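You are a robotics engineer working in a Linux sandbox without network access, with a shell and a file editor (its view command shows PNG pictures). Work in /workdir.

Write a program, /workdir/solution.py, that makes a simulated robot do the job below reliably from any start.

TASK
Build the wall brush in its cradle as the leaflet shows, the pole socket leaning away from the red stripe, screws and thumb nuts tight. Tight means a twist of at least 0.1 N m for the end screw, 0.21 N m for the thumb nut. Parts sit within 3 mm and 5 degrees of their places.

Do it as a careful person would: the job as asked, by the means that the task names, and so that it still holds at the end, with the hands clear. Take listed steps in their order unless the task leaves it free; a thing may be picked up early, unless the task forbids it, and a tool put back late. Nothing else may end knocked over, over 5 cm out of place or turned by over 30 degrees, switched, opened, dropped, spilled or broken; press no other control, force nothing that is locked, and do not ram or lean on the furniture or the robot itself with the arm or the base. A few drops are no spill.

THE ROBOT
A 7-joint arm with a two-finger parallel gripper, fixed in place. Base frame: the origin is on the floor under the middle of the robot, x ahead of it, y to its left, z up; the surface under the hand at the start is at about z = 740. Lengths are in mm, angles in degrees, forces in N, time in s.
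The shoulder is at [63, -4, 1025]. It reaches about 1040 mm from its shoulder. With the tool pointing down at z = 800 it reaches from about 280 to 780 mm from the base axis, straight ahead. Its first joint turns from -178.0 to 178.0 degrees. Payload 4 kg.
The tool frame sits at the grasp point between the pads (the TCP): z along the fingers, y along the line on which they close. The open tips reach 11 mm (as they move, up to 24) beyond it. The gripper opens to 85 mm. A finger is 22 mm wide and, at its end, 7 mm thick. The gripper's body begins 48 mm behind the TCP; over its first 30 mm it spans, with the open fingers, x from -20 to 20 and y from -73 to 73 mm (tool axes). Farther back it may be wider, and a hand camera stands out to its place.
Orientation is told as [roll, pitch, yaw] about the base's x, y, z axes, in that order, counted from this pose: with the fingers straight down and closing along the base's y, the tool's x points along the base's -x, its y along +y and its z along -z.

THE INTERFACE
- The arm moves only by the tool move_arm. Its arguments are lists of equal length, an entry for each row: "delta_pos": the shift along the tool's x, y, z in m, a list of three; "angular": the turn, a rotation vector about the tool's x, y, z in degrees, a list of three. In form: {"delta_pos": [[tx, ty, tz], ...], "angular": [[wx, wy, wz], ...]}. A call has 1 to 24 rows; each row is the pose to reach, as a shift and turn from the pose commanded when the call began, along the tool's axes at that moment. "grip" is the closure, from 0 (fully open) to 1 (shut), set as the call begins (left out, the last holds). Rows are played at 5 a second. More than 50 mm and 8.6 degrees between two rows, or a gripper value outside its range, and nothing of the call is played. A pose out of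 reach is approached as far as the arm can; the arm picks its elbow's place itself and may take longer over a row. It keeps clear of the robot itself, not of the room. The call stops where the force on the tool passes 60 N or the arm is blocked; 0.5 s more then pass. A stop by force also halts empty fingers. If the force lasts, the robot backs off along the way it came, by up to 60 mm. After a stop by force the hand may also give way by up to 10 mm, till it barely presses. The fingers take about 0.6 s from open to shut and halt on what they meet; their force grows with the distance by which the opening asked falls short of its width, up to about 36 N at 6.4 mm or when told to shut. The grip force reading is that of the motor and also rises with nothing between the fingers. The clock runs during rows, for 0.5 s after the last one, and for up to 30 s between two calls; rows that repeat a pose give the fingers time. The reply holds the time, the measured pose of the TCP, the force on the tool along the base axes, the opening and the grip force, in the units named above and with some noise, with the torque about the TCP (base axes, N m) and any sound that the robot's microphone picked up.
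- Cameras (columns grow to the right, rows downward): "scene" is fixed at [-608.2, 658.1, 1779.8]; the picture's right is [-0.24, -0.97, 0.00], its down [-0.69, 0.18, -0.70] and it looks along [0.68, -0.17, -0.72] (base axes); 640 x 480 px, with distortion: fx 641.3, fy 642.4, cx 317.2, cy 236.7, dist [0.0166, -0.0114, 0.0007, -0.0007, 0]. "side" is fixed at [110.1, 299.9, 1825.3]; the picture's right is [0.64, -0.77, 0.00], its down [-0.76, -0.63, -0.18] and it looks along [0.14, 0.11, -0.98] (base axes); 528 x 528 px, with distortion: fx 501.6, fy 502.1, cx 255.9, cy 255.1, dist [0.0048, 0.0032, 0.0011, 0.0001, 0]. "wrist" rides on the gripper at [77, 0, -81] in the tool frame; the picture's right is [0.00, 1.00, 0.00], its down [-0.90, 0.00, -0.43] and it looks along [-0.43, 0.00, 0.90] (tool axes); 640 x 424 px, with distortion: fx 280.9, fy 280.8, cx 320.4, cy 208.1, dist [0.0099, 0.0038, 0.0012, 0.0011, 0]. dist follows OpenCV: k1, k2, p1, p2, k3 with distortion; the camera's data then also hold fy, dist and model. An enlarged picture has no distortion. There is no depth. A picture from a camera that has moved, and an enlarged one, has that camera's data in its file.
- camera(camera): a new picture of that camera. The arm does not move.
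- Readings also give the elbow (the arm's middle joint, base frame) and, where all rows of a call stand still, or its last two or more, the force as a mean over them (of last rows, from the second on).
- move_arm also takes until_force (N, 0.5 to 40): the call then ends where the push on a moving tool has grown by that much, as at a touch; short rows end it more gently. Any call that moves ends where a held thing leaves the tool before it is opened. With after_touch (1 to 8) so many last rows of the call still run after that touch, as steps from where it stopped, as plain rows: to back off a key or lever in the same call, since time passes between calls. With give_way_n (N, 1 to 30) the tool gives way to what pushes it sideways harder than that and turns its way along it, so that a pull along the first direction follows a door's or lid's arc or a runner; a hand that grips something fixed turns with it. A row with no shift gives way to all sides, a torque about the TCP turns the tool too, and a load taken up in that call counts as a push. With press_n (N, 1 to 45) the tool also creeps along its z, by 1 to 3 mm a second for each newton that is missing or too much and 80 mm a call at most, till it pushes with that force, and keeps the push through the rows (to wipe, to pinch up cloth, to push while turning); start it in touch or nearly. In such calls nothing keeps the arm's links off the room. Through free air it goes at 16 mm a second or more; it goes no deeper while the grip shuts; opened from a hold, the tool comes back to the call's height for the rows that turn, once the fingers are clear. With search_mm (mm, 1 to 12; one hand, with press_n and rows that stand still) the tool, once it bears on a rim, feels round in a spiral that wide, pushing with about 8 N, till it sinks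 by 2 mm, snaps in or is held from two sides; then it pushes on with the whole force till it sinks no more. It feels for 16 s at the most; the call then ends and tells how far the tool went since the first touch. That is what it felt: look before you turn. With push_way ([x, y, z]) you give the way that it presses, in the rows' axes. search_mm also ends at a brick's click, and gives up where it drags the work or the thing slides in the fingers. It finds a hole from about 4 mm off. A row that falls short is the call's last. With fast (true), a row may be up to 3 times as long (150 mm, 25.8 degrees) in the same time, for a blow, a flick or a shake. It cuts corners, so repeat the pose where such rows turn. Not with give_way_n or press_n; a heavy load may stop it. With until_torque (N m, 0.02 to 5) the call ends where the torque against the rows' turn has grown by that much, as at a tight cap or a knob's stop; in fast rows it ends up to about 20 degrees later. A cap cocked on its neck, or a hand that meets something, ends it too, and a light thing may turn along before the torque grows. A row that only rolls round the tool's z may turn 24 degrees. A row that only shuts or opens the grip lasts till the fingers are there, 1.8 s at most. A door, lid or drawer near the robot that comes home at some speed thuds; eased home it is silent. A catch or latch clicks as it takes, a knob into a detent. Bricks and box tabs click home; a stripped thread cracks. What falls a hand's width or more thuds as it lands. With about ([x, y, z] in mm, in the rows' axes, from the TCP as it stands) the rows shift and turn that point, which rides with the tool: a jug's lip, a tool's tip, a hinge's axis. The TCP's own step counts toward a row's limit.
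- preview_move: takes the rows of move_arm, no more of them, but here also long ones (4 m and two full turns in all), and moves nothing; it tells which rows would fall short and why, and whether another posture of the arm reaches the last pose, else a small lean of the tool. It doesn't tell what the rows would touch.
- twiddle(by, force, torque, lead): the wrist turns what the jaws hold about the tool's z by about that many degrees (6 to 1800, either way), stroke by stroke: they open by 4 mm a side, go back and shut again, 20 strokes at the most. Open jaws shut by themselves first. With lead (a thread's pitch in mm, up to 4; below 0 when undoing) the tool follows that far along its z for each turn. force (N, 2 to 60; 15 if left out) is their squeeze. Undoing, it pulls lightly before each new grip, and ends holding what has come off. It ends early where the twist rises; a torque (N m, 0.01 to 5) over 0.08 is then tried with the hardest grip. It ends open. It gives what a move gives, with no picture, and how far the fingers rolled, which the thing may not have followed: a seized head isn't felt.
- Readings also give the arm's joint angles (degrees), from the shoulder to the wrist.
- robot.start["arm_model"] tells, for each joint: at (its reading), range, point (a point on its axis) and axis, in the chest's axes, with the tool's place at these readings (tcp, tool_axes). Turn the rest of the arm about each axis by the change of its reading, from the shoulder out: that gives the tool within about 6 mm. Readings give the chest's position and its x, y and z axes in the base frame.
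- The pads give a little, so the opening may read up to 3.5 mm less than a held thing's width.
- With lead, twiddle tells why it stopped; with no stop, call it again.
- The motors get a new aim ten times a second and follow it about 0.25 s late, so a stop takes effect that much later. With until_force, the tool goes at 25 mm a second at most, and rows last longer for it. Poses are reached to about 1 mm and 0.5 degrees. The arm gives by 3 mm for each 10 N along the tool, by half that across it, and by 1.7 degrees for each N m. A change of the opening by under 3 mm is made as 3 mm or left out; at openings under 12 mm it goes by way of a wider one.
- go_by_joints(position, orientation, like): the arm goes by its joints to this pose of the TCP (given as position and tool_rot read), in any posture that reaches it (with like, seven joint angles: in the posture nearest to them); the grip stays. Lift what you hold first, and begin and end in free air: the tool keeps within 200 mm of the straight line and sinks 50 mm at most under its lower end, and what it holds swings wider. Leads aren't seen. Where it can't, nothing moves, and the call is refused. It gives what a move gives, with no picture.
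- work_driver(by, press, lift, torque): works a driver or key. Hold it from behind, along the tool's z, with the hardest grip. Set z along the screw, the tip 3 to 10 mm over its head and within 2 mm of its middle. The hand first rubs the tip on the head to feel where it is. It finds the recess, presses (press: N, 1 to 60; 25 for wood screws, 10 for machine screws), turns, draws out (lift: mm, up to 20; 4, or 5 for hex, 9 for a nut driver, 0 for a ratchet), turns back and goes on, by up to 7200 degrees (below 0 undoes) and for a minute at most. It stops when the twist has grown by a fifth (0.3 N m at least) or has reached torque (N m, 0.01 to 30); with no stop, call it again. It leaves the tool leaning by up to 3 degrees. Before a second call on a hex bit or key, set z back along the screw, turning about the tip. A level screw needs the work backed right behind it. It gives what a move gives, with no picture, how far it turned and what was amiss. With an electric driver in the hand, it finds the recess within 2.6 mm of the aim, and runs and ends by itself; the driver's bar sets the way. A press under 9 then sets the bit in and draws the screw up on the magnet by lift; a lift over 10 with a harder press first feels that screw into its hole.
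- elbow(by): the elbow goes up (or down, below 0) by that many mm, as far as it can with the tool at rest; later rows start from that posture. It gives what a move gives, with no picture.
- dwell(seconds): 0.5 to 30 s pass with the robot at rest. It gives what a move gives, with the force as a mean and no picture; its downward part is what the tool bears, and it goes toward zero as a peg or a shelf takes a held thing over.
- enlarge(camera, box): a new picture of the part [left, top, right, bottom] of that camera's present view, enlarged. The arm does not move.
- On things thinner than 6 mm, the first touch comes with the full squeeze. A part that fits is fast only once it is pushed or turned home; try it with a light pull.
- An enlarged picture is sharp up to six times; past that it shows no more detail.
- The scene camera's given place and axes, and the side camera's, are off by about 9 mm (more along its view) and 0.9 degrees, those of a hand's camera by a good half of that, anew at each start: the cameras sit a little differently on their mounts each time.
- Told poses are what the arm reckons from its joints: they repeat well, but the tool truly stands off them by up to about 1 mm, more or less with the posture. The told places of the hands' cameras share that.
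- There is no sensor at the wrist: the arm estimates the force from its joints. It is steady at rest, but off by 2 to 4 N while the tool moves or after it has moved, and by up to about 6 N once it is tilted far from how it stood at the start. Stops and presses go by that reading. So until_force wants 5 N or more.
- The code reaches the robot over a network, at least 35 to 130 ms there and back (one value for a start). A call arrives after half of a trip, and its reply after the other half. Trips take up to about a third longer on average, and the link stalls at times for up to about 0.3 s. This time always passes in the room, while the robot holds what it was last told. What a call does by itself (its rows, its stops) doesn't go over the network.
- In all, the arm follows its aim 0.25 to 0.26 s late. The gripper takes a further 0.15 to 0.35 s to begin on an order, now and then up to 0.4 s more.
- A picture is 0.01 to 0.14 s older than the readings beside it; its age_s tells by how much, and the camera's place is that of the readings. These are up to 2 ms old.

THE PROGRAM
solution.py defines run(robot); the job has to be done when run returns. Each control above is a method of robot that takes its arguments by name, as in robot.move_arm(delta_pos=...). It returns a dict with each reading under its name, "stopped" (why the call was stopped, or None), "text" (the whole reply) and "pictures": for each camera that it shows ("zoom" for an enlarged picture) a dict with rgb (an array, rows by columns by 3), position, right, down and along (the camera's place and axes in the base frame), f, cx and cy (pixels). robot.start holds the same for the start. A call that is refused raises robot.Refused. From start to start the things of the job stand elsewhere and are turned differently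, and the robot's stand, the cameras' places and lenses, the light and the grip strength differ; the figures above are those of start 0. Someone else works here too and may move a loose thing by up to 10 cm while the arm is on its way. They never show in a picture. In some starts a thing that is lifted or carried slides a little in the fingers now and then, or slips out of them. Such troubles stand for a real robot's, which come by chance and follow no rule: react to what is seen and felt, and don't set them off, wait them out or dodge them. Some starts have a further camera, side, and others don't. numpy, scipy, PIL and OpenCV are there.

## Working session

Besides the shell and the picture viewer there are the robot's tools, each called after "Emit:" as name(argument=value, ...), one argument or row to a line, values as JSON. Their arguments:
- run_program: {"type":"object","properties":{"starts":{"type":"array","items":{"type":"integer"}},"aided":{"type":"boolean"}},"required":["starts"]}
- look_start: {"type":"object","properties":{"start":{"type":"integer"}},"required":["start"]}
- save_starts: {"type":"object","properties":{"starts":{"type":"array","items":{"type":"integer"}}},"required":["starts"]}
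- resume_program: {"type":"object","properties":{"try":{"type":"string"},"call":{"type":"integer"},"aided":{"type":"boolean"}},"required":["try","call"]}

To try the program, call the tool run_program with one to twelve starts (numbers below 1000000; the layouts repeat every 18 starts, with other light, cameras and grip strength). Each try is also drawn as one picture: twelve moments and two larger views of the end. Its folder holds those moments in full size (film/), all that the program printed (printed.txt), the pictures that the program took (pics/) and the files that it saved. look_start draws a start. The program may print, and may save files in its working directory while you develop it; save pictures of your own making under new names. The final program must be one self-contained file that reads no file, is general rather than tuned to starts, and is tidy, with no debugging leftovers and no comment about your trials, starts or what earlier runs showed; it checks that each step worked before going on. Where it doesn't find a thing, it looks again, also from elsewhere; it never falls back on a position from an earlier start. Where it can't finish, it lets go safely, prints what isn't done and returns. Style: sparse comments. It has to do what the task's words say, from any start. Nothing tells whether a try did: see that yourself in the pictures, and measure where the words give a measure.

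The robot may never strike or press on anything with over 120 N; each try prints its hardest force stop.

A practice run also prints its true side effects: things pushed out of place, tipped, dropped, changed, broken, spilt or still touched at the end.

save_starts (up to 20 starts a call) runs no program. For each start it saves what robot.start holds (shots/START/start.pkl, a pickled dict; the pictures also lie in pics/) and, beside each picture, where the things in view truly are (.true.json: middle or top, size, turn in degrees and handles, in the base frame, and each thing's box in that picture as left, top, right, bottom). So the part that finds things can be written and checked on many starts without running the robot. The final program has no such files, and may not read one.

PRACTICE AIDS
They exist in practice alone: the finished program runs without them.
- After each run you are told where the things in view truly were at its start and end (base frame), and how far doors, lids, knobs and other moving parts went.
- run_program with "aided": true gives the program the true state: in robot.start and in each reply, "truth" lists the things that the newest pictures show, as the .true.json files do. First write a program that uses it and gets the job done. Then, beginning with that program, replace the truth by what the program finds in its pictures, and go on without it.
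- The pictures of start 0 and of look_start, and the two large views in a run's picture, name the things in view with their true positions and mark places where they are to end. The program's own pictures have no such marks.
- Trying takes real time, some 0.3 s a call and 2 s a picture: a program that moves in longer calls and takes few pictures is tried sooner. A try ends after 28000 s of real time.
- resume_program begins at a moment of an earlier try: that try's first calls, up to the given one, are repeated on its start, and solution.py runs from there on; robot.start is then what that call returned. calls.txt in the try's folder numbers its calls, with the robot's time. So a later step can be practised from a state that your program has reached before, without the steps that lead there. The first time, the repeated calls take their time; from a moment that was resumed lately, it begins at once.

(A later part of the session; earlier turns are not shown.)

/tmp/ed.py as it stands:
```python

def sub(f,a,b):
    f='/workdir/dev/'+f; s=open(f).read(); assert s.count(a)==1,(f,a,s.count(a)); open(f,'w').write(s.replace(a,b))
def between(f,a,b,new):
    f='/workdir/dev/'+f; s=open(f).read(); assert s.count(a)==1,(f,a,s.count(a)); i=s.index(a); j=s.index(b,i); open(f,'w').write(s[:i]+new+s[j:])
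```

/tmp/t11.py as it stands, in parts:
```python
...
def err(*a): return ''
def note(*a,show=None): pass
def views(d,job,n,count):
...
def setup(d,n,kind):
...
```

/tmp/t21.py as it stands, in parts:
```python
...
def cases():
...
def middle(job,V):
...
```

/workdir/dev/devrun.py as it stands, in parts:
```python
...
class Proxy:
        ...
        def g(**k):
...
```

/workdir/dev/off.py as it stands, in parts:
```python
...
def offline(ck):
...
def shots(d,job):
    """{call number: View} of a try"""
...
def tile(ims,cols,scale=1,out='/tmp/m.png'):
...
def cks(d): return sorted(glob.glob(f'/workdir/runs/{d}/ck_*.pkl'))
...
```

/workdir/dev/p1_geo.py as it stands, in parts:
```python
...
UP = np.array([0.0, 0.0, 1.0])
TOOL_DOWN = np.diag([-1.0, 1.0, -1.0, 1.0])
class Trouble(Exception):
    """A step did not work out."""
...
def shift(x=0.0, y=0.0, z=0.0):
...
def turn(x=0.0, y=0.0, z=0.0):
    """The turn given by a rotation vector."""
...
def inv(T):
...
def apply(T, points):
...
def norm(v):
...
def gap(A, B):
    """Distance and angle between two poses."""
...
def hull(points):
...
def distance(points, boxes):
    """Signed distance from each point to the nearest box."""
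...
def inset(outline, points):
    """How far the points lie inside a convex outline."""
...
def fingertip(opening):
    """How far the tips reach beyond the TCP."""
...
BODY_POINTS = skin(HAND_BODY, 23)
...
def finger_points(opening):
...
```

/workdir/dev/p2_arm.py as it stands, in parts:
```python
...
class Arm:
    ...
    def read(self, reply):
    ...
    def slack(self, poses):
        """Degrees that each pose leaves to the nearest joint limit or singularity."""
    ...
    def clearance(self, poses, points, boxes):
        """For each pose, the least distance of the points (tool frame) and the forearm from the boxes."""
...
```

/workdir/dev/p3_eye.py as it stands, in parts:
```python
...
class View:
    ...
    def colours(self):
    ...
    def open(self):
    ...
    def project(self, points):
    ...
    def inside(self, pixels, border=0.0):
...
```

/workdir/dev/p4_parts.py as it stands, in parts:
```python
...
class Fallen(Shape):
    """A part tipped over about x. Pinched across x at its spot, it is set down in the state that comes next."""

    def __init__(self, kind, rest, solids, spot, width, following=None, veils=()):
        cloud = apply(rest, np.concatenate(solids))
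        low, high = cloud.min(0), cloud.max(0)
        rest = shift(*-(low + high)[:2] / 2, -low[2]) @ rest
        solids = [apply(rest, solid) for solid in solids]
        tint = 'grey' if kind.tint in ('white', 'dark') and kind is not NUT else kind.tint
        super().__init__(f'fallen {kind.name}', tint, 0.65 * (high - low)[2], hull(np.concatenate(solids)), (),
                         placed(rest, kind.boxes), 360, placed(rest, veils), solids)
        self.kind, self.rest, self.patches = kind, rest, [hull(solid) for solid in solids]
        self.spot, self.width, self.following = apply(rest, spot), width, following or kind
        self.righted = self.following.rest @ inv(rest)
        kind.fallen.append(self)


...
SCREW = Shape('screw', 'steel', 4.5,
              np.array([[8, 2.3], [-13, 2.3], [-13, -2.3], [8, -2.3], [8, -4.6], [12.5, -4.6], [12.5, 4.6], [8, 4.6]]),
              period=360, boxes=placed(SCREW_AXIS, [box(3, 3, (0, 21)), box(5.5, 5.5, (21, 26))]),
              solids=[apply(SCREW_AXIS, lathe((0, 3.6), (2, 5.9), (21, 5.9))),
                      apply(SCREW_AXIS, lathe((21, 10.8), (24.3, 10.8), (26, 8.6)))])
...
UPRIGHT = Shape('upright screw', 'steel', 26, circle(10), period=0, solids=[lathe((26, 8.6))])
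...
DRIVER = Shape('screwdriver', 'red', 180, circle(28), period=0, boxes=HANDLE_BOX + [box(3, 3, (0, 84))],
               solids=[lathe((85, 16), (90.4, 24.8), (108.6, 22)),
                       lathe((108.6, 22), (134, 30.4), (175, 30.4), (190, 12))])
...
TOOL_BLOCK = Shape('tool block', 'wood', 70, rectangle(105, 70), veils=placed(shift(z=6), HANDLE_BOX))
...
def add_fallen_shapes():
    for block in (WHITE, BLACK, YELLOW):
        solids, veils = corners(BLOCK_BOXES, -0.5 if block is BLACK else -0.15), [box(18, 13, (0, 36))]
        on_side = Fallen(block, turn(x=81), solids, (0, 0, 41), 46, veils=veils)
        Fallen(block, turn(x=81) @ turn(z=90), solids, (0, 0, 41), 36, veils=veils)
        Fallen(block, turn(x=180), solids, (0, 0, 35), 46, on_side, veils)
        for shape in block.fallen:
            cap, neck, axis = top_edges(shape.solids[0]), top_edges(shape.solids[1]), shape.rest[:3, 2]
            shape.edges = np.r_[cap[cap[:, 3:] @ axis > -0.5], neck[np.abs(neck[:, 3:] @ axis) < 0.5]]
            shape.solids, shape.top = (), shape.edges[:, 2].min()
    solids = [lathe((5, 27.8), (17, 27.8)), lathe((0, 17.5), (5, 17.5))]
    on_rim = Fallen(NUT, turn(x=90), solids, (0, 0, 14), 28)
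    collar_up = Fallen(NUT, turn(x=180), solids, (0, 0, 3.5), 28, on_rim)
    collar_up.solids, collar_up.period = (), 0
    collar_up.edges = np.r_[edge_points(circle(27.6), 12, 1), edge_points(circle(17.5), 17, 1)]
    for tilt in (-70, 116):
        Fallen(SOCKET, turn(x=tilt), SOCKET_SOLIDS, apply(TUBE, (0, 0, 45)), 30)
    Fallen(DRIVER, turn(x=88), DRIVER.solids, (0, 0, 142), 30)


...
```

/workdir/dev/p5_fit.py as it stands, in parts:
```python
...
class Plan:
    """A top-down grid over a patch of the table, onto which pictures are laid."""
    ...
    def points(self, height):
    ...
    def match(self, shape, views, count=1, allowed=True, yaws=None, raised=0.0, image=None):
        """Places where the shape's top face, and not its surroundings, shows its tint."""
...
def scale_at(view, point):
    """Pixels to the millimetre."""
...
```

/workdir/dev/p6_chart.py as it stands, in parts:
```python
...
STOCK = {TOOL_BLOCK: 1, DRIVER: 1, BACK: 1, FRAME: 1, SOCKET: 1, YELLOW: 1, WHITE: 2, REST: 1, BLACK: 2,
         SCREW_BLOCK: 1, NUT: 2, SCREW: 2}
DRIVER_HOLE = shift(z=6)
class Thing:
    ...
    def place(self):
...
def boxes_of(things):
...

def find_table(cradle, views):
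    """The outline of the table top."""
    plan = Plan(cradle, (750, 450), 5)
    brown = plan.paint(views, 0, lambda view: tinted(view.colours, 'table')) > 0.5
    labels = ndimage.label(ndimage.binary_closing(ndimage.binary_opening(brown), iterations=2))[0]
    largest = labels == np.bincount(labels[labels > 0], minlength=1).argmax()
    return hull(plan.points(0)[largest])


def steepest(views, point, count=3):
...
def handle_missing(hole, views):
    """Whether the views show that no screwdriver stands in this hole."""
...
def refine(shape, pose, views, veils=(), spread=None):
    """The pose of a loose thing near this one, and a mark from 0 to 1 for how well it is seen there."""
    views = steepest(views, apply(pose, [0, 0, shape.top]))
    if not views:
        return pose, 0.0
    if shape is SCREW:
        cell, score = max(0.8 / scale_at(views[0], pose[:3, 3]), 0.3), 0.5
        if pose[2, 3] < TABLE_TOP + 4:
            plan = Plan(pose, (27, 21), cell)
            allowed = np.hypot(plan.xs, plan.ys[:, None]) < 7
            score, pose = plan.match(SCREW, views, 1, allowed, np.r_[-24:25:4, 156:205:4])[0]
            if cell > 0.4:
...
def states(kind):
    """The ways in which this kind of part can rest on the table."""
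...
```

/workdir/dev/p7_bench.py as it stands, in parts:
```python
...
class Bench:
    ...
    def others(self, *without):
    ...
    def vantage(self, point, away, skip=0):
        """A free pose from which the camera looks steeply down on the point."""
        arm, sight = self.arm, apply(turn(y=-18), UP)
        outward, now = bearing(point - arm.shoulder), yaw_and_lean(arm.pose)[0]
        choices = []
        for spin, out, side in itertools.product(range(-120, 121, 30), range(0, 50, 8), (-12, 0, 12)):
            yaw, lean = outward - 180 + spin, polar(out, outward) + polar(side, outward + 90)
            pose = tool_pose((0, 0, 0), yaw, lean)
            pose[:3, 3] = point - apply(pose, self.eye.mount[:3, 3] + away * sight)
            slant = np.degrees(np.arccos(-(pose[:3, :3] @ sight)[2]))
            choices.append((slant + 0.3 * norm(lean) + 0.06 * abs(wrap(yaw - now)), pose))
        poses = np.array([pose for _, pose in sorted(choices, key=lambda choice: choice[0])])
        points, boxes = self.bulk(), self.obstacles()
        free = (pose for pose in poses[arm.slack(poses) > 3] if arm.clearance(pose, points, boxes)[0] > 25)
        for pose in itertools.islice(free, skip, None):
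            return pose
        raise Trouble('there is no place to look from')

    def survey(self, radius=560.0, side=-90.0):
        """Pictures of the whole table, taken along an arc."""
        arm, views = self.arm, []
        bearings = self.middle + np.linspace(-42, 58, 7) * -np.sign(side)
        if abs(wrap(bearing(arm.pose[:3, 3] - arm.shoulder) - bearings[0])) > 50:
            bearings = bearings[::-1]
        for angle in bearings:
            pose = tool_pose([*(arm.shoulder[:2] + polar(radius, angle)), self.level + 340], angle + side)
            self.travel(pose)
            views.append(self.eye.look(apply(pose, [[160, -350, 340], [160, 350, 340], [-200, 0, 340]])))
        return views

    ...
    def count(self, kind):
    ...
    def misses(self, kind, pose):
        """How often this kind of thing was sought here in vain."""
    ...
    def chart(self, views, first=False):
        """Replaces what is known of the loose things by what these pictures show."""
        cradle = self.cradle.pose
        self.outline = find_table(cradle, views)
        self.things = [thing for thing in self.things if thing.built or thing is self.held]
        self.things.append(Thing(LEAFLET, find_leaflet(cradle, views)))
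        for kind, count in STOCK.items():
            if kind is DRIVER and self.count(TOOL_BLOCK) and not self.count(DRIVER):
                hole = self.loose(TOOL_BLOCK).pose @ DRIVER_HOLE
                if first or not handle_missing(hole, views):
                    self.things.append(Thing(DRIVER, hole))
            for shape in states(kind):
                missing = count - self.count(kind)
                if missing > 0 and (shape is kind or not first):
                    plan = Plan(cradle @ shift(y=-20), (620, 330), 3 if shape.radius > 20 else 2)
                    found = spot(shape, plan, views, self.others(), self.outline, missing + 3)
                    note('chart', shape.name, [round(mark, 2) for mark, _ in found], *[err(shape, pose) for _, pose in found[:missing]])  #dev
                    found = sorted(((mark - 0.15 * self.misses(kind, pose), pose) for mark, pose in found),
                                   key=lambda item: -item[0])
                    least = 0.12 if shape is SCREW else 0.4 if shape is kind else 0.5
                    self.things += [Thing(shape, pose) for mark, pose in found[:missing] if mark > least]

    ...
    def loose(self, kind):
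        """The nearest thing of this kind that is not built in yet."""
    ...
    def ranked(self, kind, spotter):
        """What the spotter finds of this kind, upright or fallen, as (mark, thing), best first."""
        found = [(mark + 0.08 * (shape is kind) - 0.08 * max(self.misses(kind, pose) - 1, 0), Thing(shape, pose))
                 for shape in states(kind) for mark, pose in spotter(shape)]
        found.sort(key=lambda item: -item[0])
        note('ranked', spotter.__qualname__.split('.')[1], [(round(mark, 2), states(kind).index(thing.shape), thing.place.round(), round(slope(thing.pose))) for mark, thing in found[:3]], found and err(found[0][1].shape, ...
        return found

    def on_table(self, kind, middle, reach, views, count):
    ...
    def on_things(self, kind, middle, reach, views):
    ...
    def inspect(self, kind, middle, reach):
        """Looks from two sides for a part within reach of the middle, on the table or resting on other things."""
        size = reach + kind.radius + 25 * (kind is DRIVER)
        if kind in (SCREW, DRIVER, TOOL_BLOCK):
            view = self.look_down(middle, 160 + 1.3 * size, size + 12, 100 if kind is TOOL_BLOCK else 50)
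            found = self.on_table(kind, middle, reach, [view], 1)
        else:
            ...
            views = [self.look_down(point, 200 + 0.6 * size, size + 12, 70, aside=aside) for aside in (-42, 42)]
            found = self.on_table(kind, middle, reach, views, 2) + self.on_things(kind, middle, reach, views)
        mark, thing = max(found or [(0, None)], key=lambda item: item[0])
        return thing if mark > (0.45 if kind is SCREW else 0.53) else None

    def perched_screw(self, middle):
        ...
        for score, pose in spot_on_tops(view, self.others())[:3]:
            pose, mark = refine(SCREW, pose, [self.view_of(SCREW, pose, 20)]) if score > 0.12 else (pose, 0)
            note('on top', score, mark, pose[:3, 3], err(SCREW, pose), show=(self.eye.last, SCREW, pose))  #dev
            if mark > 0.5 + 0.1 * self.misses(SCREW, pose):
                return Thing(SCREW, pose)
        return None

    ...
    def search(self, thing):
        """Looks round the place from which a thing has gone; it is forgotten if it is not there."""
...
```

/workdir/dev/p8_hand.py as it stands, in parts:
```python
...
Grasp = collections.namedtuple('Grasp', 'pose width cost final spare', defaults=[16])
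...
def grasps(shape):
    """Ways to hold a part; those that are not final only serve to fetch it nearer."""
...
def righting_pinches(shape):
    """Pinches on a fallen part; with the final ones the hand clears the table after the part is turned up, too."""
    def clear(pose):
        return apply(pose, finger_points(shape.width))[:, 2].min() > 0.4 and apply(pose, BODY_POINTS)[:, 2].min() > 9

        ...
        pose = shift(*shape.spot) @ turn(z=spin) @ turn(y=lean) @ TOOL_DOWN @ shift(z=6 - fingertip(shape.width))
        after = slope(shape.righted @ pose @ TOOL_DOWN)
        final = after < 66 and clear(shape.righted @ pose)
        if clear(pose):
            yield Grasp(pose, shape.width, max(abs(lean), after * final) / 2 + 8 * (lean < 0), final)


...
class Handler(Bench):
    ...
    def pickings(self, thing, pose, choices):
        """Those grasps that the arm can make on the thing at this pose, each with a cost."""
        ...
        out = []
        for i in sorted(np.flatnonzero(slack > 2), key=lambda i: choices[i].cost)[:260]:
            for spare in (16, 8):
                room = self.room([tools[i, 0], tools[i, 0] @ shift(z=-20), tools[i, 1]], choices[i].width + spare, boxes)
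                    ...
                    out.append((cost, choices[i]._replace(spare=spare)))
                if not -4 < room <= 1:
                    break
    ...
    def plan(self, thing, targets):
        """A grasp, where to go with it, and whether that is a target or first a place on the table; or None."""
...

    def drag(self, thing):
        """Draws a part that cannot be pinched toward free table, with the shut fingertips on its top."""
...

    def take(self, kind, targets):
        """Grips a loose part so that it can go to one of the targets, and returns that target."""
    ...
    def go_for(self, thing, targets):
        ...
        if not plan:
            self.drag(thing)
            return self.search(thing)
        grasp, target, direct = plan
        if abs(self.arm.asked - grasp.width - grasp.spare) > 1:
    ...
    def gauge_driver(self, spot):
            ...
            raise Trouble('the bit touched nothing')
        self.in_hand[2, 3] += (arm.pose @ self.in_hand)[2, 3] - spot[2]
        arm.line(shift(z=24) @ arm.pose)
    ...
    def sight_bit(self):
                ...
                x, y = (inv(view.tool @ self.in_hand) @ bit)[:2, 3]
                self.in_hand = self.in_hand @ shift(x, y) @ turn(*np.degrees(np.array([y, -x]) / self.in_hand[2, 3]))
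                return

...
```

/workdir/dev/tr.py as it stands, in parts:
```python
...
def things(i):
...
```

View /tmp/m.png

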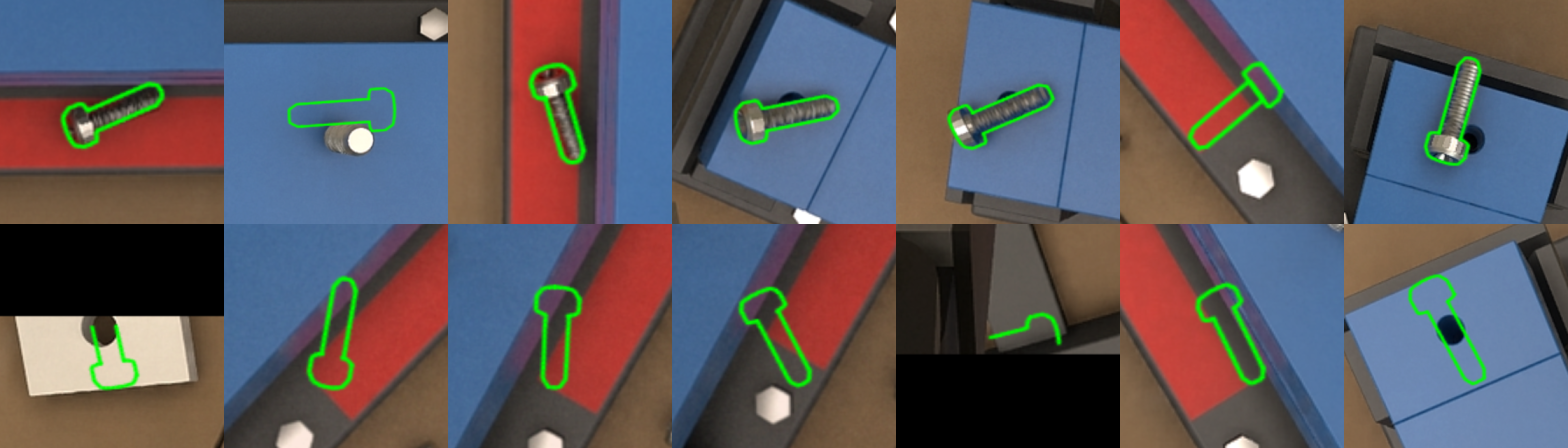

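```bash
cd /workdir; ls runs/035_start97/fit_03*; python3 dev/mont.py /tmp/m.png 3 0.8 runs/035_start97/fit_0{305_ranked,333_sight,341_sight}.jpg; sed -n '/^33[4-9] /p;/^34[0-4] /p' runs/035_start97/moves.txt | cut -c1-250
```

```text
runs/035_start97/fit_0305_ranked.jpg
runs/035_start97/fit_0307_ranked.jpg
runs/035_start97/fit_0309_ranked.jpg
runs/035_start97/fit_0333_sight.jpg
runs/035_start97/fit_0341_sight.jpg
runs/035_start97/fit_0344_ranked.jpg
334 move_arm 2 [ 7.4 -0.4 11.8] [ 0.2 -3.5 -0. ] -> [642.7, 333.1, 795.6] [0.3, 40.3, 155.7] F[2.5, -1.1, -0.2] M[0.18, 0.34, -0.01] w45.6 q[54.6, 57.9, 16.3, 77.6, 40.5, 39.4, -102.3] 
335 move_arm 10 [-0.6 -0.4 34.4] [0.2 0.  0.1] -> [662.3, 324.3, 768.1] [-0.1, 40.1, 155.3] F[2.2, -1.7, -0.1] M[0.22, 0.26, 0.11] w45.6 q[52.6, 61.3, 16.7, 75.7, 40.6, 36.6, -102.4] 
336 move_arm 3 [ 0.8 -0.2 -0.5] [ 0.1  0.2 -0.3] -> [662.7, 324.1, 769.4] [-0.3, 40.6, 155.7] F[2.3, -0.5, 0.7] M[0.09, 0.39, 0.01] w45.6 q[53.1, 61.1, 17.4, 76.5, 41.1, 35.7, -102.9] 
337 move_arm 5 [0. 0. 0.] [0. 0. 0.] -> [662.7, 324.2, 769.6] [-0.4, 40.5, 155.7] F[2.1, -0.5, 0.9] M[0.14, 0.41, 0.05] w31.2 q[53.0, 61.1, 17.4, 76.5, 41.1, 35.7, -102.9] 
338 move_arm 4 [  9.1  -0.1 -10.6] [0. 0. 0.] -> [662.6, 324.3, 782.9] [-0.4, 40.5, 155.7] F[2.4, -1.5, -2.5] M[0.21, 0.19, -0.09] w31.2 q[52.8, 59.7, 17.0, 76.5, 40.8, 36.7, -101.7] 
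339 move_arm 14 [ 176.6   82.6 -130.7] [  9.  -11.6  35.7] -> [673.5, 228.7, 997.0] [-28.9, 19.8, 119.1] F[2.7, -1.0, -0.9] M[0.14, 0.51, 0.19] w31.2 q[33.9, 30.5, 9.1, 85.1, 20.2, 35.8, -96.5] 
340 move_arm 15 [197.7 111.4  20.4] [ -7.9 -36.2  81.6] -> [698.8, 2.0, 996.2] [0.2, -43.5, 50.6] F[3.3, -2.7, -2.7] M[0.51, 0.46, 0.36] w31.2 q[-28.3, 38.0, -17.9, 80.1, -37.9, 50.8, -92.2] 
342 move_arm 14 [-67.1  23.8 -48.4] [-14.3  46.6 -66.9] -> [690.5, 29.0, 1077.3] [-4.6, 11.7, 115.7] F[0.6, 0.0, -1.2] M[0.16, 0.04, -0.06] w31.2 q[5.5, 40.7, -4.7, 43.0, 12.9, 88.5, -72.1] 
343 move_arm 2 [-0.7 -0.5 -6.4] [-2.5  2.4 -5.3] -> [690.0, 30.6, 1083.6] [-1.0, 14.5, 120.7] F[-0.5, 0.2, -1.3] M[0.06, -0.04, 0.06] w31.2 q[7.7, 42.2, -3.9, 39.3, 15.9, 92.3, -68.1] 
```

View /tmp/m.png

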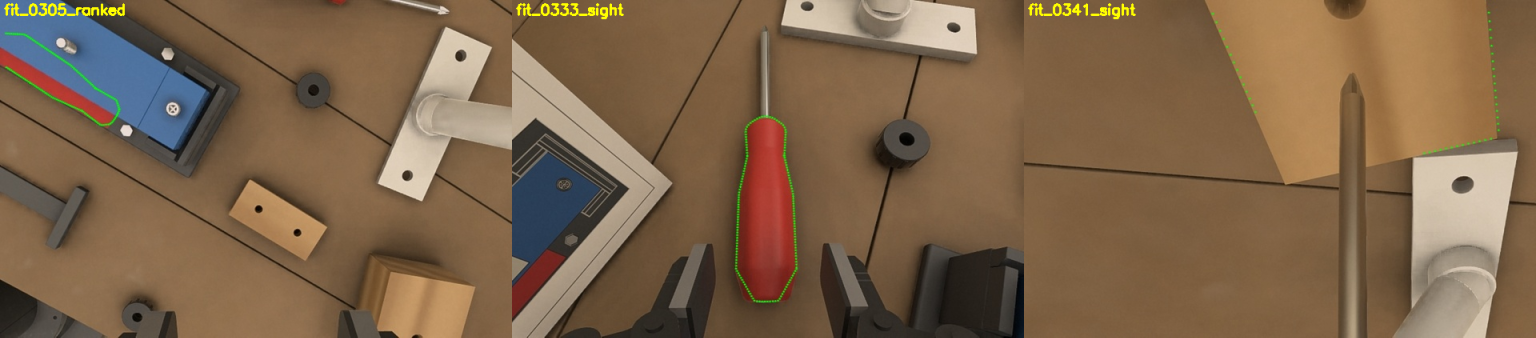

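```bash
cd /workdir; grep -E "^1(1[0-9]|2[01]) " runs/035_start90/notes.txt | cut -c1-200; sed -n '/^11[5-9] /p' runs/035_start90/moves.txt | cut -c1-230; grep -h "pick fallen" runs/03[235]_*/notes.txt | cut -c1-60 | awk '{print $3,$4,$5,$6,$7}' | tr '\n' ';'
```

```text
110 ranked on_table [(0.68, 1, array([193., 643., 740.]), 1), (0.56, 2, array([196., 644., 740.]), 1), (0.54, 0, array([193., 641., 740.]), 0)] [true [ 0.4 -0.1  0.4] y0 t81]
110 ranked on_things [(0.52, 0, array([197., 668., 749.]), 49), (np.float64(0.4), 1, array([191., 643., 740.]), 7), (np.float64(0.27), 0, array([204., 674., 757.]), 55)] [true [-1.5 -7.2 -8.5] y0 t81]
110 == done recovery 194.90 54
110 plan fallen black block (77, 8, array([ -0. , -20.7,  33.6,  12.6, -12.6,  89.4]))
113 sight fallen black block 0.82 [-0.  -1.8  0.5 -2.5  0.1  0.1] [true [ 0.3  1.1 -0.1] y0 t81]
116 pick fallen black block 46.00 35.90 [-1.  -0.6 -0.9] [ 0.3 -0.3 -0.2  0.1 -0.2 -0.2]
118 stopped stopped in row 4: the held thing left the tool; the commanded pose is now the measured one
118 TROUBLE the black block at -48 mm it slipped from the fingers 
121 ranked on_table [(0.74, 1, array([187., 616., 740.]), 1), (0.74, 0, array([187., 621., 740.]), 0), (0.65, 3, array([184., 624., 740.]), 0)] [true [ 2.7 -0.4  2. ] y1 t80]
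115 move_arm 10 [ 0.7 -0.6 33.8] [-0.2  0.2 -0.2] -> [193.8, 625.9, 774.5] [-0.8, -1.8, -88.5] F[-0.6, -0.5, -0.6] M[0.11, 0.02, 0.08] w62.4 q[81.1, 61.5, 8.7, 55.4, -8.8, 65.6, 18.5] 
116 move_arm 5 [0. 0. 0.] [0. 0. 0.] -> [194.1, 625.9, 774.9] [-0.8, -1.8, -88.1] F[-1.0, -0.6, -0.9] M[0.08, -0.01, 0.07] w46.0 q[81.1, 61.5, 8.7, 55.4, -8.7, 65.6, 18.8] 
117 move_arm 4 [ -0.4  -0.2 -14. ] [0. 0. 0.] -> [194.2, 625.7, 788.4] [-0.8, -1.8, -88.1] F[1.0, -0.6, 0.1] M[0.1, 0.18, -0.21] w46.0 q[81.1, 60.4, 8.6, 55.1, -8.5, 67.0, 18.7] 
118 move_arm 14 [ 21.9 -26.  -38.3] [ 0.4  1.4 71.9] -> [190.9, 629.4, 827.3] [-0.3, -1.5, -98.6] F[0.0, -0.3, -0.8] M[0.02, 0.03, -0.11] w32.8 q[82.1, 58.1, 10.6, 52.9, -9.7, 71.3, 8.4] stopped in row 4: the held thing left the t
119 move_arm 5 [0. 0. 0.] [0. 0. 0.] -> [190.6, 629.5, 827.2] [-0.3, -1.6, -98.5] F[0.1, -0.2, -0.8] M[0.04, 0.07, -0.1] w40.0 q[82.1, 58.1, 10.6, 52.8, -9.7, 71.4, 8.4] 
fallen white block 46.00 40.50;fallen thumb nut 28.00 28.60;fallen thumb nut 27.30 28.80;fallen socket 28.90 25.90 [0.9;fallen white block 46.50 44.00;fallen white block 46.00 27.30;fallen black block 46.10 27.00;fallen socket 28.90 32.00 [;fallen thumb nut 27.50 24.50;fallen thumb nut 28.10 24.00;fallen white block 46.10 37.80;fallen black block 46.30 38.10;fallen black block 46.10 37.90;fallen white block 46.10 37.80;fallen black block 35.90 37.60;fallen black block 46.00 35.90;fallen black block 45.90 40.90;fallen black block 45.90 41.30;fallen black block 45.90 40.60;fallen black block 45.90 41.10;fallen white block 43.50 30.70;fallen white block 45.90 31.90;fallen black block 45.90 31.60;fallen white block 35.90 37.30;fallen screwdriver 31.20 29.80 [;
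```

```bash
cd /workdir; cat > /tmp/e6.py <<'E'
exec(open('/tmp/ed.py').read())
sub('p7_bench.py',"if score > 0.12 else (pose, 0)","if score > 0.33 else (pose, 0)")
sub('p7_bench.py',"if mark > 0.5 + 0.1 * self.misses(SCREW, pose):","if score * mark > 0.33 + 0.1 * self.misses(SCREW, pose):")
# chart: no standing screws from afar, table within reach
sub('p7_bench.py',"if missing > 0 and (shape is kind or not first):","if missing > 0 and (shape is kind or not (first or shape is UPRIGHT)):")
sub('p6_chart.py','''def find_table(cradle, views):
    """The outline of the table top."""''','''def find_table(cradle, views, shoulder):
    """The outline of the table top, as far as the arm reaches."""''')
sub('p6_chart.py',"return hull(plan.points(0)[largest])","return hull(plan.points(0)[largest & (norm((plan.points(0) - shoulder)[..., :2]) < 920)])")
sub('p7_bench.py',"find_table(cradle, views)","find_table(cradle, views, self.arm.shoulder)")
sub('p6_chart.py',"    views = steepest(views, apply(pose, [0, 0, shape.top]))\n","    views = steepest(views, apply(pose, [0, 0, shape.top])) if views[1:] else views\n")
# vantage from farther off if need be
between('p7_bench.py',"        free = (pose for pose in poses","    def survey",'''        for back in (0, 70, 140):
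            stands = poses @ shift(*-back * sight)
            free = (pose for pose in stands[arm.slack(stands) > 3] if arm.clearance(pose, points, boxes)[0] > 25)
            for pose in itertools.islice(free, skip, None):
                return pose
        raise Trouble('there is no place to look from')

''')
# twins
sub('p7_bench.py',"""                 for shape in states(kind) for mark, pose in spotter(shape)]
""","""                 for shape in states(kind) for mark, pose in spotter(shape)
                 if all(gap(pose, twin.pose)[0] > 10 for twin in self.others() if twin.shape.kind is kind)]
""")
sub('p7_bench.py',"""            found = self.on_table(kind, middle, reach, views, 2) + self.on_things(kind, middle, reach, views)
""","""            found = self.on_table(kind, middle, reach, views, 2)
            if not found or found[0][0] < 0.75:
                found += self.on_things(kind, middle, reach, views)
""")
# driver held at a slant
sub('p8_hand.py',"self.in_hand[2, 3] += (arm.pose @ self.in_hand)[2, 3] - spot[2]","self.in_hand = self.in_hand @ shift(z=spot[2] - (arm.pose @ self.in_hand)[2, 3])")
sub('p8_hand.py',"""                self.in_hand = self.in_hand @ shift(x, y) @ turn(*np.degrees(np.array([y, -x]) / self.in_hand[2, 3]))
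""","""                lean = np.degrees(np.array([y, -x]) / norm(self.in_hand[:3, 3]))
                self.in_hand = self.in_hand @ shift(x, y) @ turn(*lean)
""")
# no dragging
between('p8_hand.py',"    def drag(self","    def take(","")
sub('p8_hand.py',"""            self.drag(thing)
            return self.search(thing)
""","""            raise Trouble(f'the {shape.name} cannot be reached')
""")
sub('p8_hand.py',"for spare in (16, 8):","for spare in (16, 8, 4):")
sub('p8_hand.py',"if not -4 < room <= 1:","if not 2 - spare / 2 < room <= 1:")
sub('p8_hand.py',"""        if clear(pose):
            yield Grasp(pose, shape.width, max(abs(lean), after * final) / 2 + 8 * (lean < 0), final)
""","""        if clear(pose, shape.width):
            yield Grasp(pose, shape.width, max(abs(lean), after * final) / 2 + 8 * (lean < 0), final)
    for (spot, spin, width), side, lean in itertools.product(shape.handles, (0, 180), range(-24, 41, 8)):
        if clear(pose := at(spot, spin + side, lean, width), width):
            yield Grasp(pose, width, 20 + abs(lean) / 2, False)
""")
between('p8_hand.py',"    def clear(pose):","        after = slope",'''    def at(spot, spin, lean, width):
        return shift(*spot) @ turn(z=spin) @ turn(y=lean) @ TOOL_DOWN @ shift(z=6 - fingertip(width))

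    def clear(pose, width):
        return apply(pose, finger_points(width))[:, 2].min() > 0.4 and apply(pose, BODY_POINTS)[:, 2].min() > 9

    for spin, lean in itertools.product((90, 270), range(-64, 65, 4)):
        pose = at(shape.spot, spin, lean, shape.width)
''')
sub('p8_hand.py',"clear(shape.righted @ pose)","clear(shape.righted @ pose, shape.width)")
sub('p4_parts.py',"        self.righted = self.following.rest @ inv(rest)\n","        self.righted, self.handles = self.following.rest @ inv(rest), []\n")
sub('p4_parts.py',"""            shape.solids, shape.top = (), shape.edges[:, 2].min()
""","""            shape.solids, shape.top = (), shape.edges[:, 2].min()
            bristles = apply(shape.rest, (0, 0, 13))
            across = [(bristles, 0, 25)] if axis[2] < 0 else [((x, 0, 15), 0, 49) for x in (-9, 0, 9)]
            shape.handles = [(bristles, 90, shape.width - 11)] + across
""")
sub('p4_parts.py','''it is set down in the state that comes next."""''','''it is set down in the state that comes next.
    Its handles, each a point with a spin and a width, only serve to fetch it."""''')
E
python3 /tmp/e6.py; cat > /tmp/t27.py <<'E'
exec(open("/tmp/t21.py").read().rsplit("if __name__",1)[0])
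for d,n,kind,tr,tilt,old in [c for c in cases() if c[4]>0 and (c[0][9:],c[1]) in (('90',125),('90',190),('90',236),('96',143),('105',124),('94',82),('104',105),('91',167))]:
    job=setup(d,n,kind); V=views(d,job,n,2); mid=middle(job,V); t=time.time()
    th=job.on_table(kind,np.r_[tr[:2],job.level],25,V,2)[0][1]; job.things.append(th); t1=time.time()
    P=job.pickings(th,th.pose,grasps(th.shape)); pl=job.plan(th,[])
    print(d[9:],n,th.place.round(),collections.Counter((g.width,g.spare,bool(g.final)) for _,g in P),pl and (pl[0].width,round(pl[0].cost),pl[2]),round(time.time()-t1),flush=True)
E
python3 /tmp/t27.py
```

```text
104 105 [211. 460. 739.] Counter({(49, 16, False): 41, (36, 16, False): 20, (25, 16, False): 7, (36, 16, True): 2}) (36, 30, True) 1
105 124 [339. 542. 740.] Counter({(36, 16, False): 27, (25, 16, False): 12, (36, 16, True): 12}) (36, 20, True) 3
90 125 [188. 615. 740.] Counter({(49, 16, False): 20, (49, 8, False): 6, (35, 16, False): 4}) (35, 20, False) 8
90 190 [188. 616. 740.] Counter({(49, 16, False): 18, (35, 16, False): 4, (49, 8, False): 4, (35, 8, False): 2, (49, 4, False): 2}) (35, 20, False) 15
90 236 [191. 617. 740.] Counter({(49, 16, False): 18, (35, 16, False): 7, (49, 8, False): 4, (49, 4, False): 2}) (35, 20, False) 7
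91 167 [146. 494. 740.] Counter({(46, 16, False): 35, (49, 16, False): 18, (35, 16, False): 10, (46, 16, True): 7}) (46, 20, True) 1
94 82 [477. 533. 740.] Counter({(35, 16, False): 12, (25, 16, False): 12, (46, 4, False): 11, (46, 8, False): 10}) (25, 20, False) 4
96 143 [263. 402. 740.] Counter({(46, 16, False): 12, (49, 16, False): 8, (35, 8, False): 3, (35, 16, False): 2}) (46, 0, False) 8
```

```bash
cd /workdir; python3 - <<'E'
import glob,re,collections,numpy as np
M=collections.defaultdict(list); F=collections.defaultdict(list); S=collections.defaultdict(list)
for f in glob.glob('/workdir/runs/03[235]_*/notes.txt'):
    seen=set()
    for l in open(f):
        m=re.match(r'\d+ chart ([a-z ]+) \[(.*?)\]',l)
        if m and m[1] not in seen and int(l.split()[0])<60:
            seen.add(m[1]); v=[float(x) for x in re.findall(r'-?\d\.\d+',m[2])]; k=2 if m[1] in('white block','black block','thumb nut','screw') else 1
            M[m[1]].append(v[k-1]); F[m[1]]+=v[k:k+1]
        m=re.match(r'\d+ sight ([a-z ]+) (\S+) .*true \[(.*?)\] y(\S+) t(\d+)',l)
        if m and np.linalg.norm(np.array(m[3].split(),float)[:2])<3 and (int(m[5])<20 or m[1]=='screw'): S[m[1]].append(float(m[2]))
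for k in M: print(k,'true',np.percentile(M[k],[0,10,50]).round(2),'false',np.percentile(F[k] or [0],[50,90,100]).round(2),'sight',np.percentile(S[k] or [0],[0,3,10,50]).round(2))
E
```

```text
tool block true [0.67 0.72 0.77] false [0.34 0.42 0.53] sight [0.   0.66 0.86 0.97]
back true [0.82 0.86 0.89] false [0.62 0.65 0.67] sight [0.99 0.99 1.   1.  ]
frame true [0.66 0.72 0.77] false [0.5  0.52 0.54] sight [0.94 0.95 0.96 0.99]
socket true [0.72 0.82 0.86] false [0.46 0.48 0.49] sight [0.81 0.88 0.95 1.  ]
yellow block true [0.67 0.82 0.89] false [0.3  0.4  0.43] sight [0.55 0.72 0.84 0.99]
white block true [0.59 0.82 0.89] false [0.34 0.47 0.55] sight [0.78 0.93 0.97 1.  ]
frame rest true [0.4  0.45 0.56] false [0.26 0.45 0.49] sight [0. 0. 0. 0.]
black block true [0.64 0.74 0.79] false [0.37 0.47 0.52] sight [0.34 0.54 0.71 0.94]
screw block true [0.8  0.86 0.91] false [0.51 0.54 0.55] sight [0. 0. 0. 0.]
thumb nut true [0.65 0.7  0.77] false [0.16 0.2  0.31] sight [0.81 0.85 0.92 1.  ]
screw true [0.22 0.3  0.35] false [0.22 0.32 0.36] sight [0.19 0.24 0.4  0.83]
```

```bash
cd /workdir; for f in runs/03[235]_*/notes.txt; do grep -m1 " chart screw \[" $f | sed -E "s|^|${f:5:11} |; s/ +/ /g; s/ y-?[0-9]+ t82//g; s/chart screw//" ; done | awk '{print}' | cut -c1-120; grep -h " sight screw " runs/03[235]_*/notes.txt | awk '$4<0.46' | sed -E 's/ +/ /g' | cut -c1-110
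```

```text
032_start56 34  [0.53, 0.38, 0.22, 0.21, 0.21] [true [ 0.3 -1.2 -1.3]] [true [ 1.9 -0.3 -1.3]]
032_start58 34  [0.47, 0.37, 0.21, 0.2, 0.2] [true [-0.8 -1.1 -1.3]] [true [ 0.8 1. -1.3]]
032_start59 32  [0.46, 0.34, 0.2, 0.19, 0.19] [true [ 0.2 -0.8 -1.3]] [true [ 0.7 -0.1 -1.3]]
032_start62 37  [0.54, 0.41, 0.24, 0.22, 0.21] [true [ 1.3 0.1 -1.3]] [true [ 1.7 0.4 -1.3]]
032_start63 36  [0.36, 0.27, 0.22, 0.22, 0.2] [true [ 0.7 -0.2 -1.4]] [true [ 1.1 2.3 -1.4]]
032_start64 34  [0.41, 0.41, 0.21, 0.2, 0.2] [true [ 1.2 1.3 -1.4]] [true [ 0.4 1.5 -1.4]]
032_start65 35  [0.43, 0.29, 0.21, 0.21, 0.2] [true [-0.1 0. -1.3]] [true [ 0.1 1. -1.3]]
032_start67 34  [0.4, 0.35, 0.19, 0.18, 0.16] [true [ 1.4 1.2 -1.3]] [true [ 0.6 1.2 -1.3]]
032_start68 34  [0.46, 0.38, 0.23, 0.23, 0.22] [true [-0.8 1.8 -1.3]] [true [ 0.4 2.1 -1.3]]
032_start70 37  [0.38, 0.38, 0.23, 0.21, 0.2] [true [ 0.9 2.1 -1.3]] [true [-0.2 0.9 -1.3]]
032_start71 38  [0.34, 0.32, 0.21, 0.18, 0.17] [true [ 1.9 -0.1 -1.4]] [true [ 2.1 0.9 -1.4]]
032_start72 38  [0.3, 0.3, 0.22, 0.22, 0.2] [true [ 0.3 0.8 -1.3]] [true [ 1. 2.3 -1.3]]
033_start73 34  [0.35, 0.34, 0.32, 0.3, 0.28] [true [39.9 75.1 -1.3]] [true [ 9.4 113.7 -1.3]]
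033_start74 34  [0.57, 0.43, 0.34, 0.29, 0.26] [true [-0.5 -0.6 -1.3]] [true [-0.4 1.2 -1.3]]
033_start75 36  [0.39, 0.36, 0.36, 0.35, 0.31] [true [ 82.9 -19.3 -1.3]] [true [-52.5 102. -1.3]]
033_start76 37  [0.35, 0.3, 0.22, 0.2, 0.19] [true [ 0.1 1.9 -1.3]] [true [ 1.3 1.3 -1.3]]
033_start77 32  [0.47, 0.33, 0.26, 0.24, 0.22] [true [-1.9 0.2 -1.3]] [true [-1.6 0.8 -1.3]]
033_start78 34  [0.41, 0.37, 0.32, 0.29] [true [ 1.9 -0.5 -1.3]] [true [ 128.6 -157.1 -1.3]]
033_start79 35  [0.43, 0.33, 0.3, 0.29, 0.29] [true [-1.2 1.5 -1.3]] [true [ 1.9 0.6 -1.3]]
033_start80 35  [0.55, 0.34, 0.31, 0.24, 0.2] [true [ 0.1 0.1 -1.3]] [true [ 0.6 1. -1.3]]
033_start81 34  [0.35, 0.26, 0.26, 0.21, 0.2] [true [ 0.1 0.8 -1.3]] [true [ 155.3 -245.5 -1.3]]
033_start84 34  [0.38, 0.36, 0.34, 0.32, 0.28] [true [-1.1 0.5 -1.3]] [true [-0.7 1.4 -1.3]]
033_start87 35  [0.47, 0.35, 0.29, 0.27, 0.26] [true [-0.7 -0.2 -1.4]] [true [-0.3 1.4 -1.3]]
033_start89 42  [0.49, 0.41, 0.21, 0.19, 0.18] [true [-2.3 -1.3 -1.3]] [true [ 1.1 -1.6 -1.3]]
035_start10 37  [0.48, 0.35, 0.21, 0.2, 0.19] [true [-1.9 -1.4 -1.3]] [true [-1.3 0.2 -1.3]]
035_start10 36  [0.39, 0.33, 0.19, 0.17, 0.16] [true [ 0.8 0.9 -1.3]] [true [-0.3 0.7 -1.3]]
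035_start10 38  [0.4, 0.34, 0.21, 0.21, 0.2] [true [-0.3 1. -1.3]] [true [ 1.1 0.3 -1.3]]
035_start10 38  [0.52, 0.41, 0.22, 0.2, 0.19] [true [-0.7 -0.8 -1.3]] [true [-0.4 -1.1 -1.4]]
035_start10 40  [0.36, 0.34, 0.18, 0.17, 0.16] [true [ 3.4 -0.3 -1.4]] [true [ 2. -0.8 -1.4]]
035_start90 41  [0.38, 0.36, 0.22, 0.18, 0.17] [true [ 1.2 0.6 -1.3]] [true [ 0.2 -0.8 -1.3]]
035_start91 34  [0.38, 0.35, 0.2, 0.19, 0.19] [true [ 0.6 1.7 -1.3]] [true [ 1.6 1.5 -1.3]]
035_start93 34  [0.51, 0.4, 0.2, 0.2, 0.2] [true [ 1.8 -0.1 -1.3]] [true [ 2.1 2.8 -1.3]]
035_start94 42  [0.43, 0.32, 0.21, 0.21, 0.19] [true [-0.4 1.2 -1.3]] [true [ 1.1 1.5 -1.3]]
035_start96 34  [0.32, 0.22, 0.21, 0.21, 0.2] [true [ 1.3 0.1 -1.3]] [true [-260.9 57.2 -1.3]]
035_start97 34  [0.51, 0.48, 0.21, 0.2, 0.2] [true [ 0.2 1.7 -1.3]] [true [ 1.8 0.1 -1.3]]
035_start99 36  [0.4, 0.33, 0.2, 0.19, 0.19] [true [ 1.6 0.3 -1.3]] [true [ 1.1 1.7 -1.3]]
260 sight screw 0.32 [-1.6 -5.2 0. -0. -0. -5. ] [true [44.6 77. -1.3] y-41 t82]
379 sight screw -0.00 [-32.1 -18.4 0. 0. 0. 138.7] [true [-26.4 122.4 -1.3] y-1 t82]
408 sight screw 0.14 [ 2.2 -1.8 0. 0. 0. 171. ] [true [ 26.8 -74.8 -68.4] y-26 t82]
248 sight screw 0.35 [-13. 5.5 0. 0. 0. 3.5] [true [79.4 -6.9 -1.3] y165 t82]
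258 sight screw 0.30 [ -5.2 -1. 0. 0. 0. -16.2] [true [ 14.5 -78.5 -13.3] y-17 t82]
285 sight screw 0.22 [-1. -1.9 0. 0. 0. -4.8] [true [ 0.2 1.2 -1.3] y99 t82]
291 sight screw 0.17 [-0.4 4.5 0. 0. 0. 19.6] [true [ 3.1 -1.3 -1.3] y79 t82]
316 sight screw -0.00 [-29.9 -16.6 0. 0. 0. 164.9] [true [-141.5 4.6 -9.7] y30 t82]
350 sight screw 0.30 [ 9.4 1.5 0. -0. -0. -171.2] [true [136.3 -65.8 -68.3] y-102 t82]
358 sight screw 0.31 [ 1. -4.6 -0. -0. 0. -168.5] [true [221.3 15.4 -1.3] y165 t82]
440 sight screw 0.25 [ 0.9 1.7 0. -0. 0. 12.4] [true [ 1.7 -0.6 -1.3] y88 t82]
446 sight screw 0.21 [-1.1 4.6 0. 0. 0. 22.5] [true [ 3.8 -1. -1.3] y77 t82]
452 sight screw 0.19 [-0.9 4. 0. 0. 0. 19.1] [true [ 2.9 -0.6 -1.3] y81 t82]
471 sight screw 0.26 [-0.1 -2.1 0. 0. 0. -8.3] [true [-0.4 0.9 -1.3] y101 t82]
491 sight screw 0.21 [ -1. -3.2 0. 0. 0. -15.9] [true [-0.9 2.2 -1.3] y109 t82]
499 sight screw 0.25 [-0.7 -0.6 0. 0. 0. 4.7] [true [ 1.5 0.3 -1.3] y90 t82]
505 sight screw 0.23 [ -0.6 -2.3 0. 0. 0. -19.6] [true [-2.1 3.1 -1.3] y119 t82]
511 sight screw 0.21 [-1.2 5.1 0. 0. 0. 23.6] [true [ 4. -1.3 -1.3] y75 t82]
531 sight screw 0.26 [-0.5 -0.8 0. 0. 0. -2.3] [true [ 0.9 0.4 -1.3] y96 t82]
537 sight screw 0.22 [-0.8 4.9 0. 0. 0. 22.7] [true [ 3.7 -1.2 -1.3] y76 t82]
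556 sight screw 0.28 [-0.4 -2.9 0. 0. 0. -8.1] [true [-0.5 1.4 -1.3] y103 t82]
567 sight screw 0.17 [ 5.3 1.5 0. -0. -0. -174.8] [true [-95.9 33.9 -68.3] y11 t82]
576 sight screw 0.18 [-1.6 3.8 0. 0. 0. 22.8] [true [ 3.8 -1. -1.3] y76 t82]
582 sight screw 0.21 [-1.1 4.8 0. 0. 0. 21.9] [true [ 3.7 -1.3 -1.3] y77 t82]
588 sight screw 0.20 [-1.5 4.1 0. 0. 0. 19.7] [true [ 3.6 -0.3 -1.3] y79 t82]
606 sight screw 0.27 [-1. -0.6 0. 0. 0. 4.5] [true [ 1.6 0.3 -1.3] y90 t82]
612 sight screw 0.24 [-1. 3.4 0. 0. 0. 12. ] [true [ 2.3 -0.2 -1.3] y87 t82]
624 sight screw 0.22 [-5.4 -3.2 0. 0. 0. 4.9] [true [-75.9 16.8 -68.3] y-169 t82]
638 sight screw -0.00 [-25.6 -17.5 0. 0. 0. 167.4] [true [-137.8 2. -9.7] y26 t82]
238 sight screw -0.00 [-29.6 -23.6 0. 0. -0. 157.2] [true [ 185.4 -222.5 -1.3] y-122 t82]
248 sight screw 0.41 [ 0.3 -10.5 0. -0. -0. -176. ] [true [ 295.8 -185.5 -68.3] y-76 t82]
266 sight screw 0.00 [ -15.7 -4.8 0. -0. -0. -171. ] [true [ 367.2 -220.4 -9.7] y104 t82]
386 sight screw 0.41 [0.2 0.7 0. 0. 0. 0.1] [true [ 0.3 0.4 -1.3] y117 t82]
293 sight screw 0.24 [-2.6 -3. 0. -0. -0. 22.4] [true [ 336.7 -330. 57.6] y171 t0]
```

```bash
cd /workdir; cat > /tmp/e7.py <<'E'
exec(open('/tmp/ed.py').read())
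between('p7_bench.py',"        for kind, count in STOCK.items():","    def chart_anew",'''        for fallen, least in [(False, 0.4)] if first else [(False, 0.62), (True, 0.55), (False, 0.4)]:
            for kind in STOCK:
                if kind is DRIVER and not fallen:
                    self.chart_driver(views, first)
                elif self.count(kind) < STOCK[kind] and not (fallen and kind is SCREW):
                    self.chart_kind(kind, kind.fallen if fallen else [kind], views, least - 0.28 * (kind is SCREW))

    def chart_driver(self, views, first):
        if self.count(TOOL_BLOCK) and not self.count(DRIVER):
            hole = self.loose(TOOL_BLOCK).pose @ DRIVER_HOLE
            if first or not handle_missing(hole, views):
                self.things.append(Thing(DRIVER, hole))

    def chart_kind(self, kind, shapes, views, least):
        plan = Plan(self.cradle.pose @ shift(y=-20), (620, 330), 3 if kind.radius > 20 else 2)
        found = [(mark - 0.15 * self.misses(kind, pose), Thing(shape, pose)) for shape in shapes
                 for mark, pose in spot(shape, plan, views, self.others(), self.outline, STOCK[kind] + 3)]
        found.sort(key=lambda item: -item[0])
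        note('chart', kind.name, len(shapes), [round(mark, 2) for mark, _ in found[:5]], *[err(t.shape, t.pose) for _, t in found[:STOCK[kind] - self.count(kind)]])  #dev
        for mark, thing in found:
            if mark > least and self.count(kind) < STOCK[kind] and not self.is_twin(thing):
                self.things.append(thing)

    def is_twin(self, thing):
        """Whether a known thing of the same kind is at this place already."""
        return any(other.shape.kind is thing.shape.kind and norm(other.place - thing.place) < min(thing.shape.radius, 25)
                   for other in self.others())

''')
between('p7_bench.py',"""                 for shape in states(kind) for mark, pose in spotter(shape)
""","        note('ranked'","""                 for shape in states(kind) for mark, pose in spotter(shape)]
        found = sorted((item for item in found if not self.is_twin(item[1])), key=lambda item: -item[0])
""")
E
python3 /tmp/e7.py; cat > /tmp/t28.py <<'E'
exec(open('/tmp/t11.py').read().split("if __name__")[0])
d='035_start96'; job=offline(cks(d)[0]); S=shots(d,job); V=[S[k] for k in list(S.files)[:7]]
sc=[t for t in job.things if t.shape is SCREW]; T=sc[1].place+[-260.9,57.2,0]; print([t.place for t in sc],T, distance(T+UP*3,boxes_of(job.others())), inset(job.outline,T))
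ims=[]
for v in V:
    p=v.project(T)
    if v.inside(p,2):
        s=scale_at(v,T)*70/160; print(round(scale_at(v,T),2)); im=np.clip(v.colours[...,::-1],0,255).astype(np.uint8)
        ims.append(cv2.warpAffine(im,np.array([[s,0,p[0]-160*s],[0,s,p[1]-160*s]]),(320,320),flags=cv2.WARP_INVERSE_MAP|cv2.INTER_LINEAR))
tile(ims,5,1)
E
python3 /tmp/t28.py
```

```text
[array([516.8,  76.9, 740. ]), array([778.8,  19.8, 740. ])] [517.9  77.  740. ] -2.0385742 70.0405730114935
0.75
0.66
0.59
0.55
0.51
0.5
```

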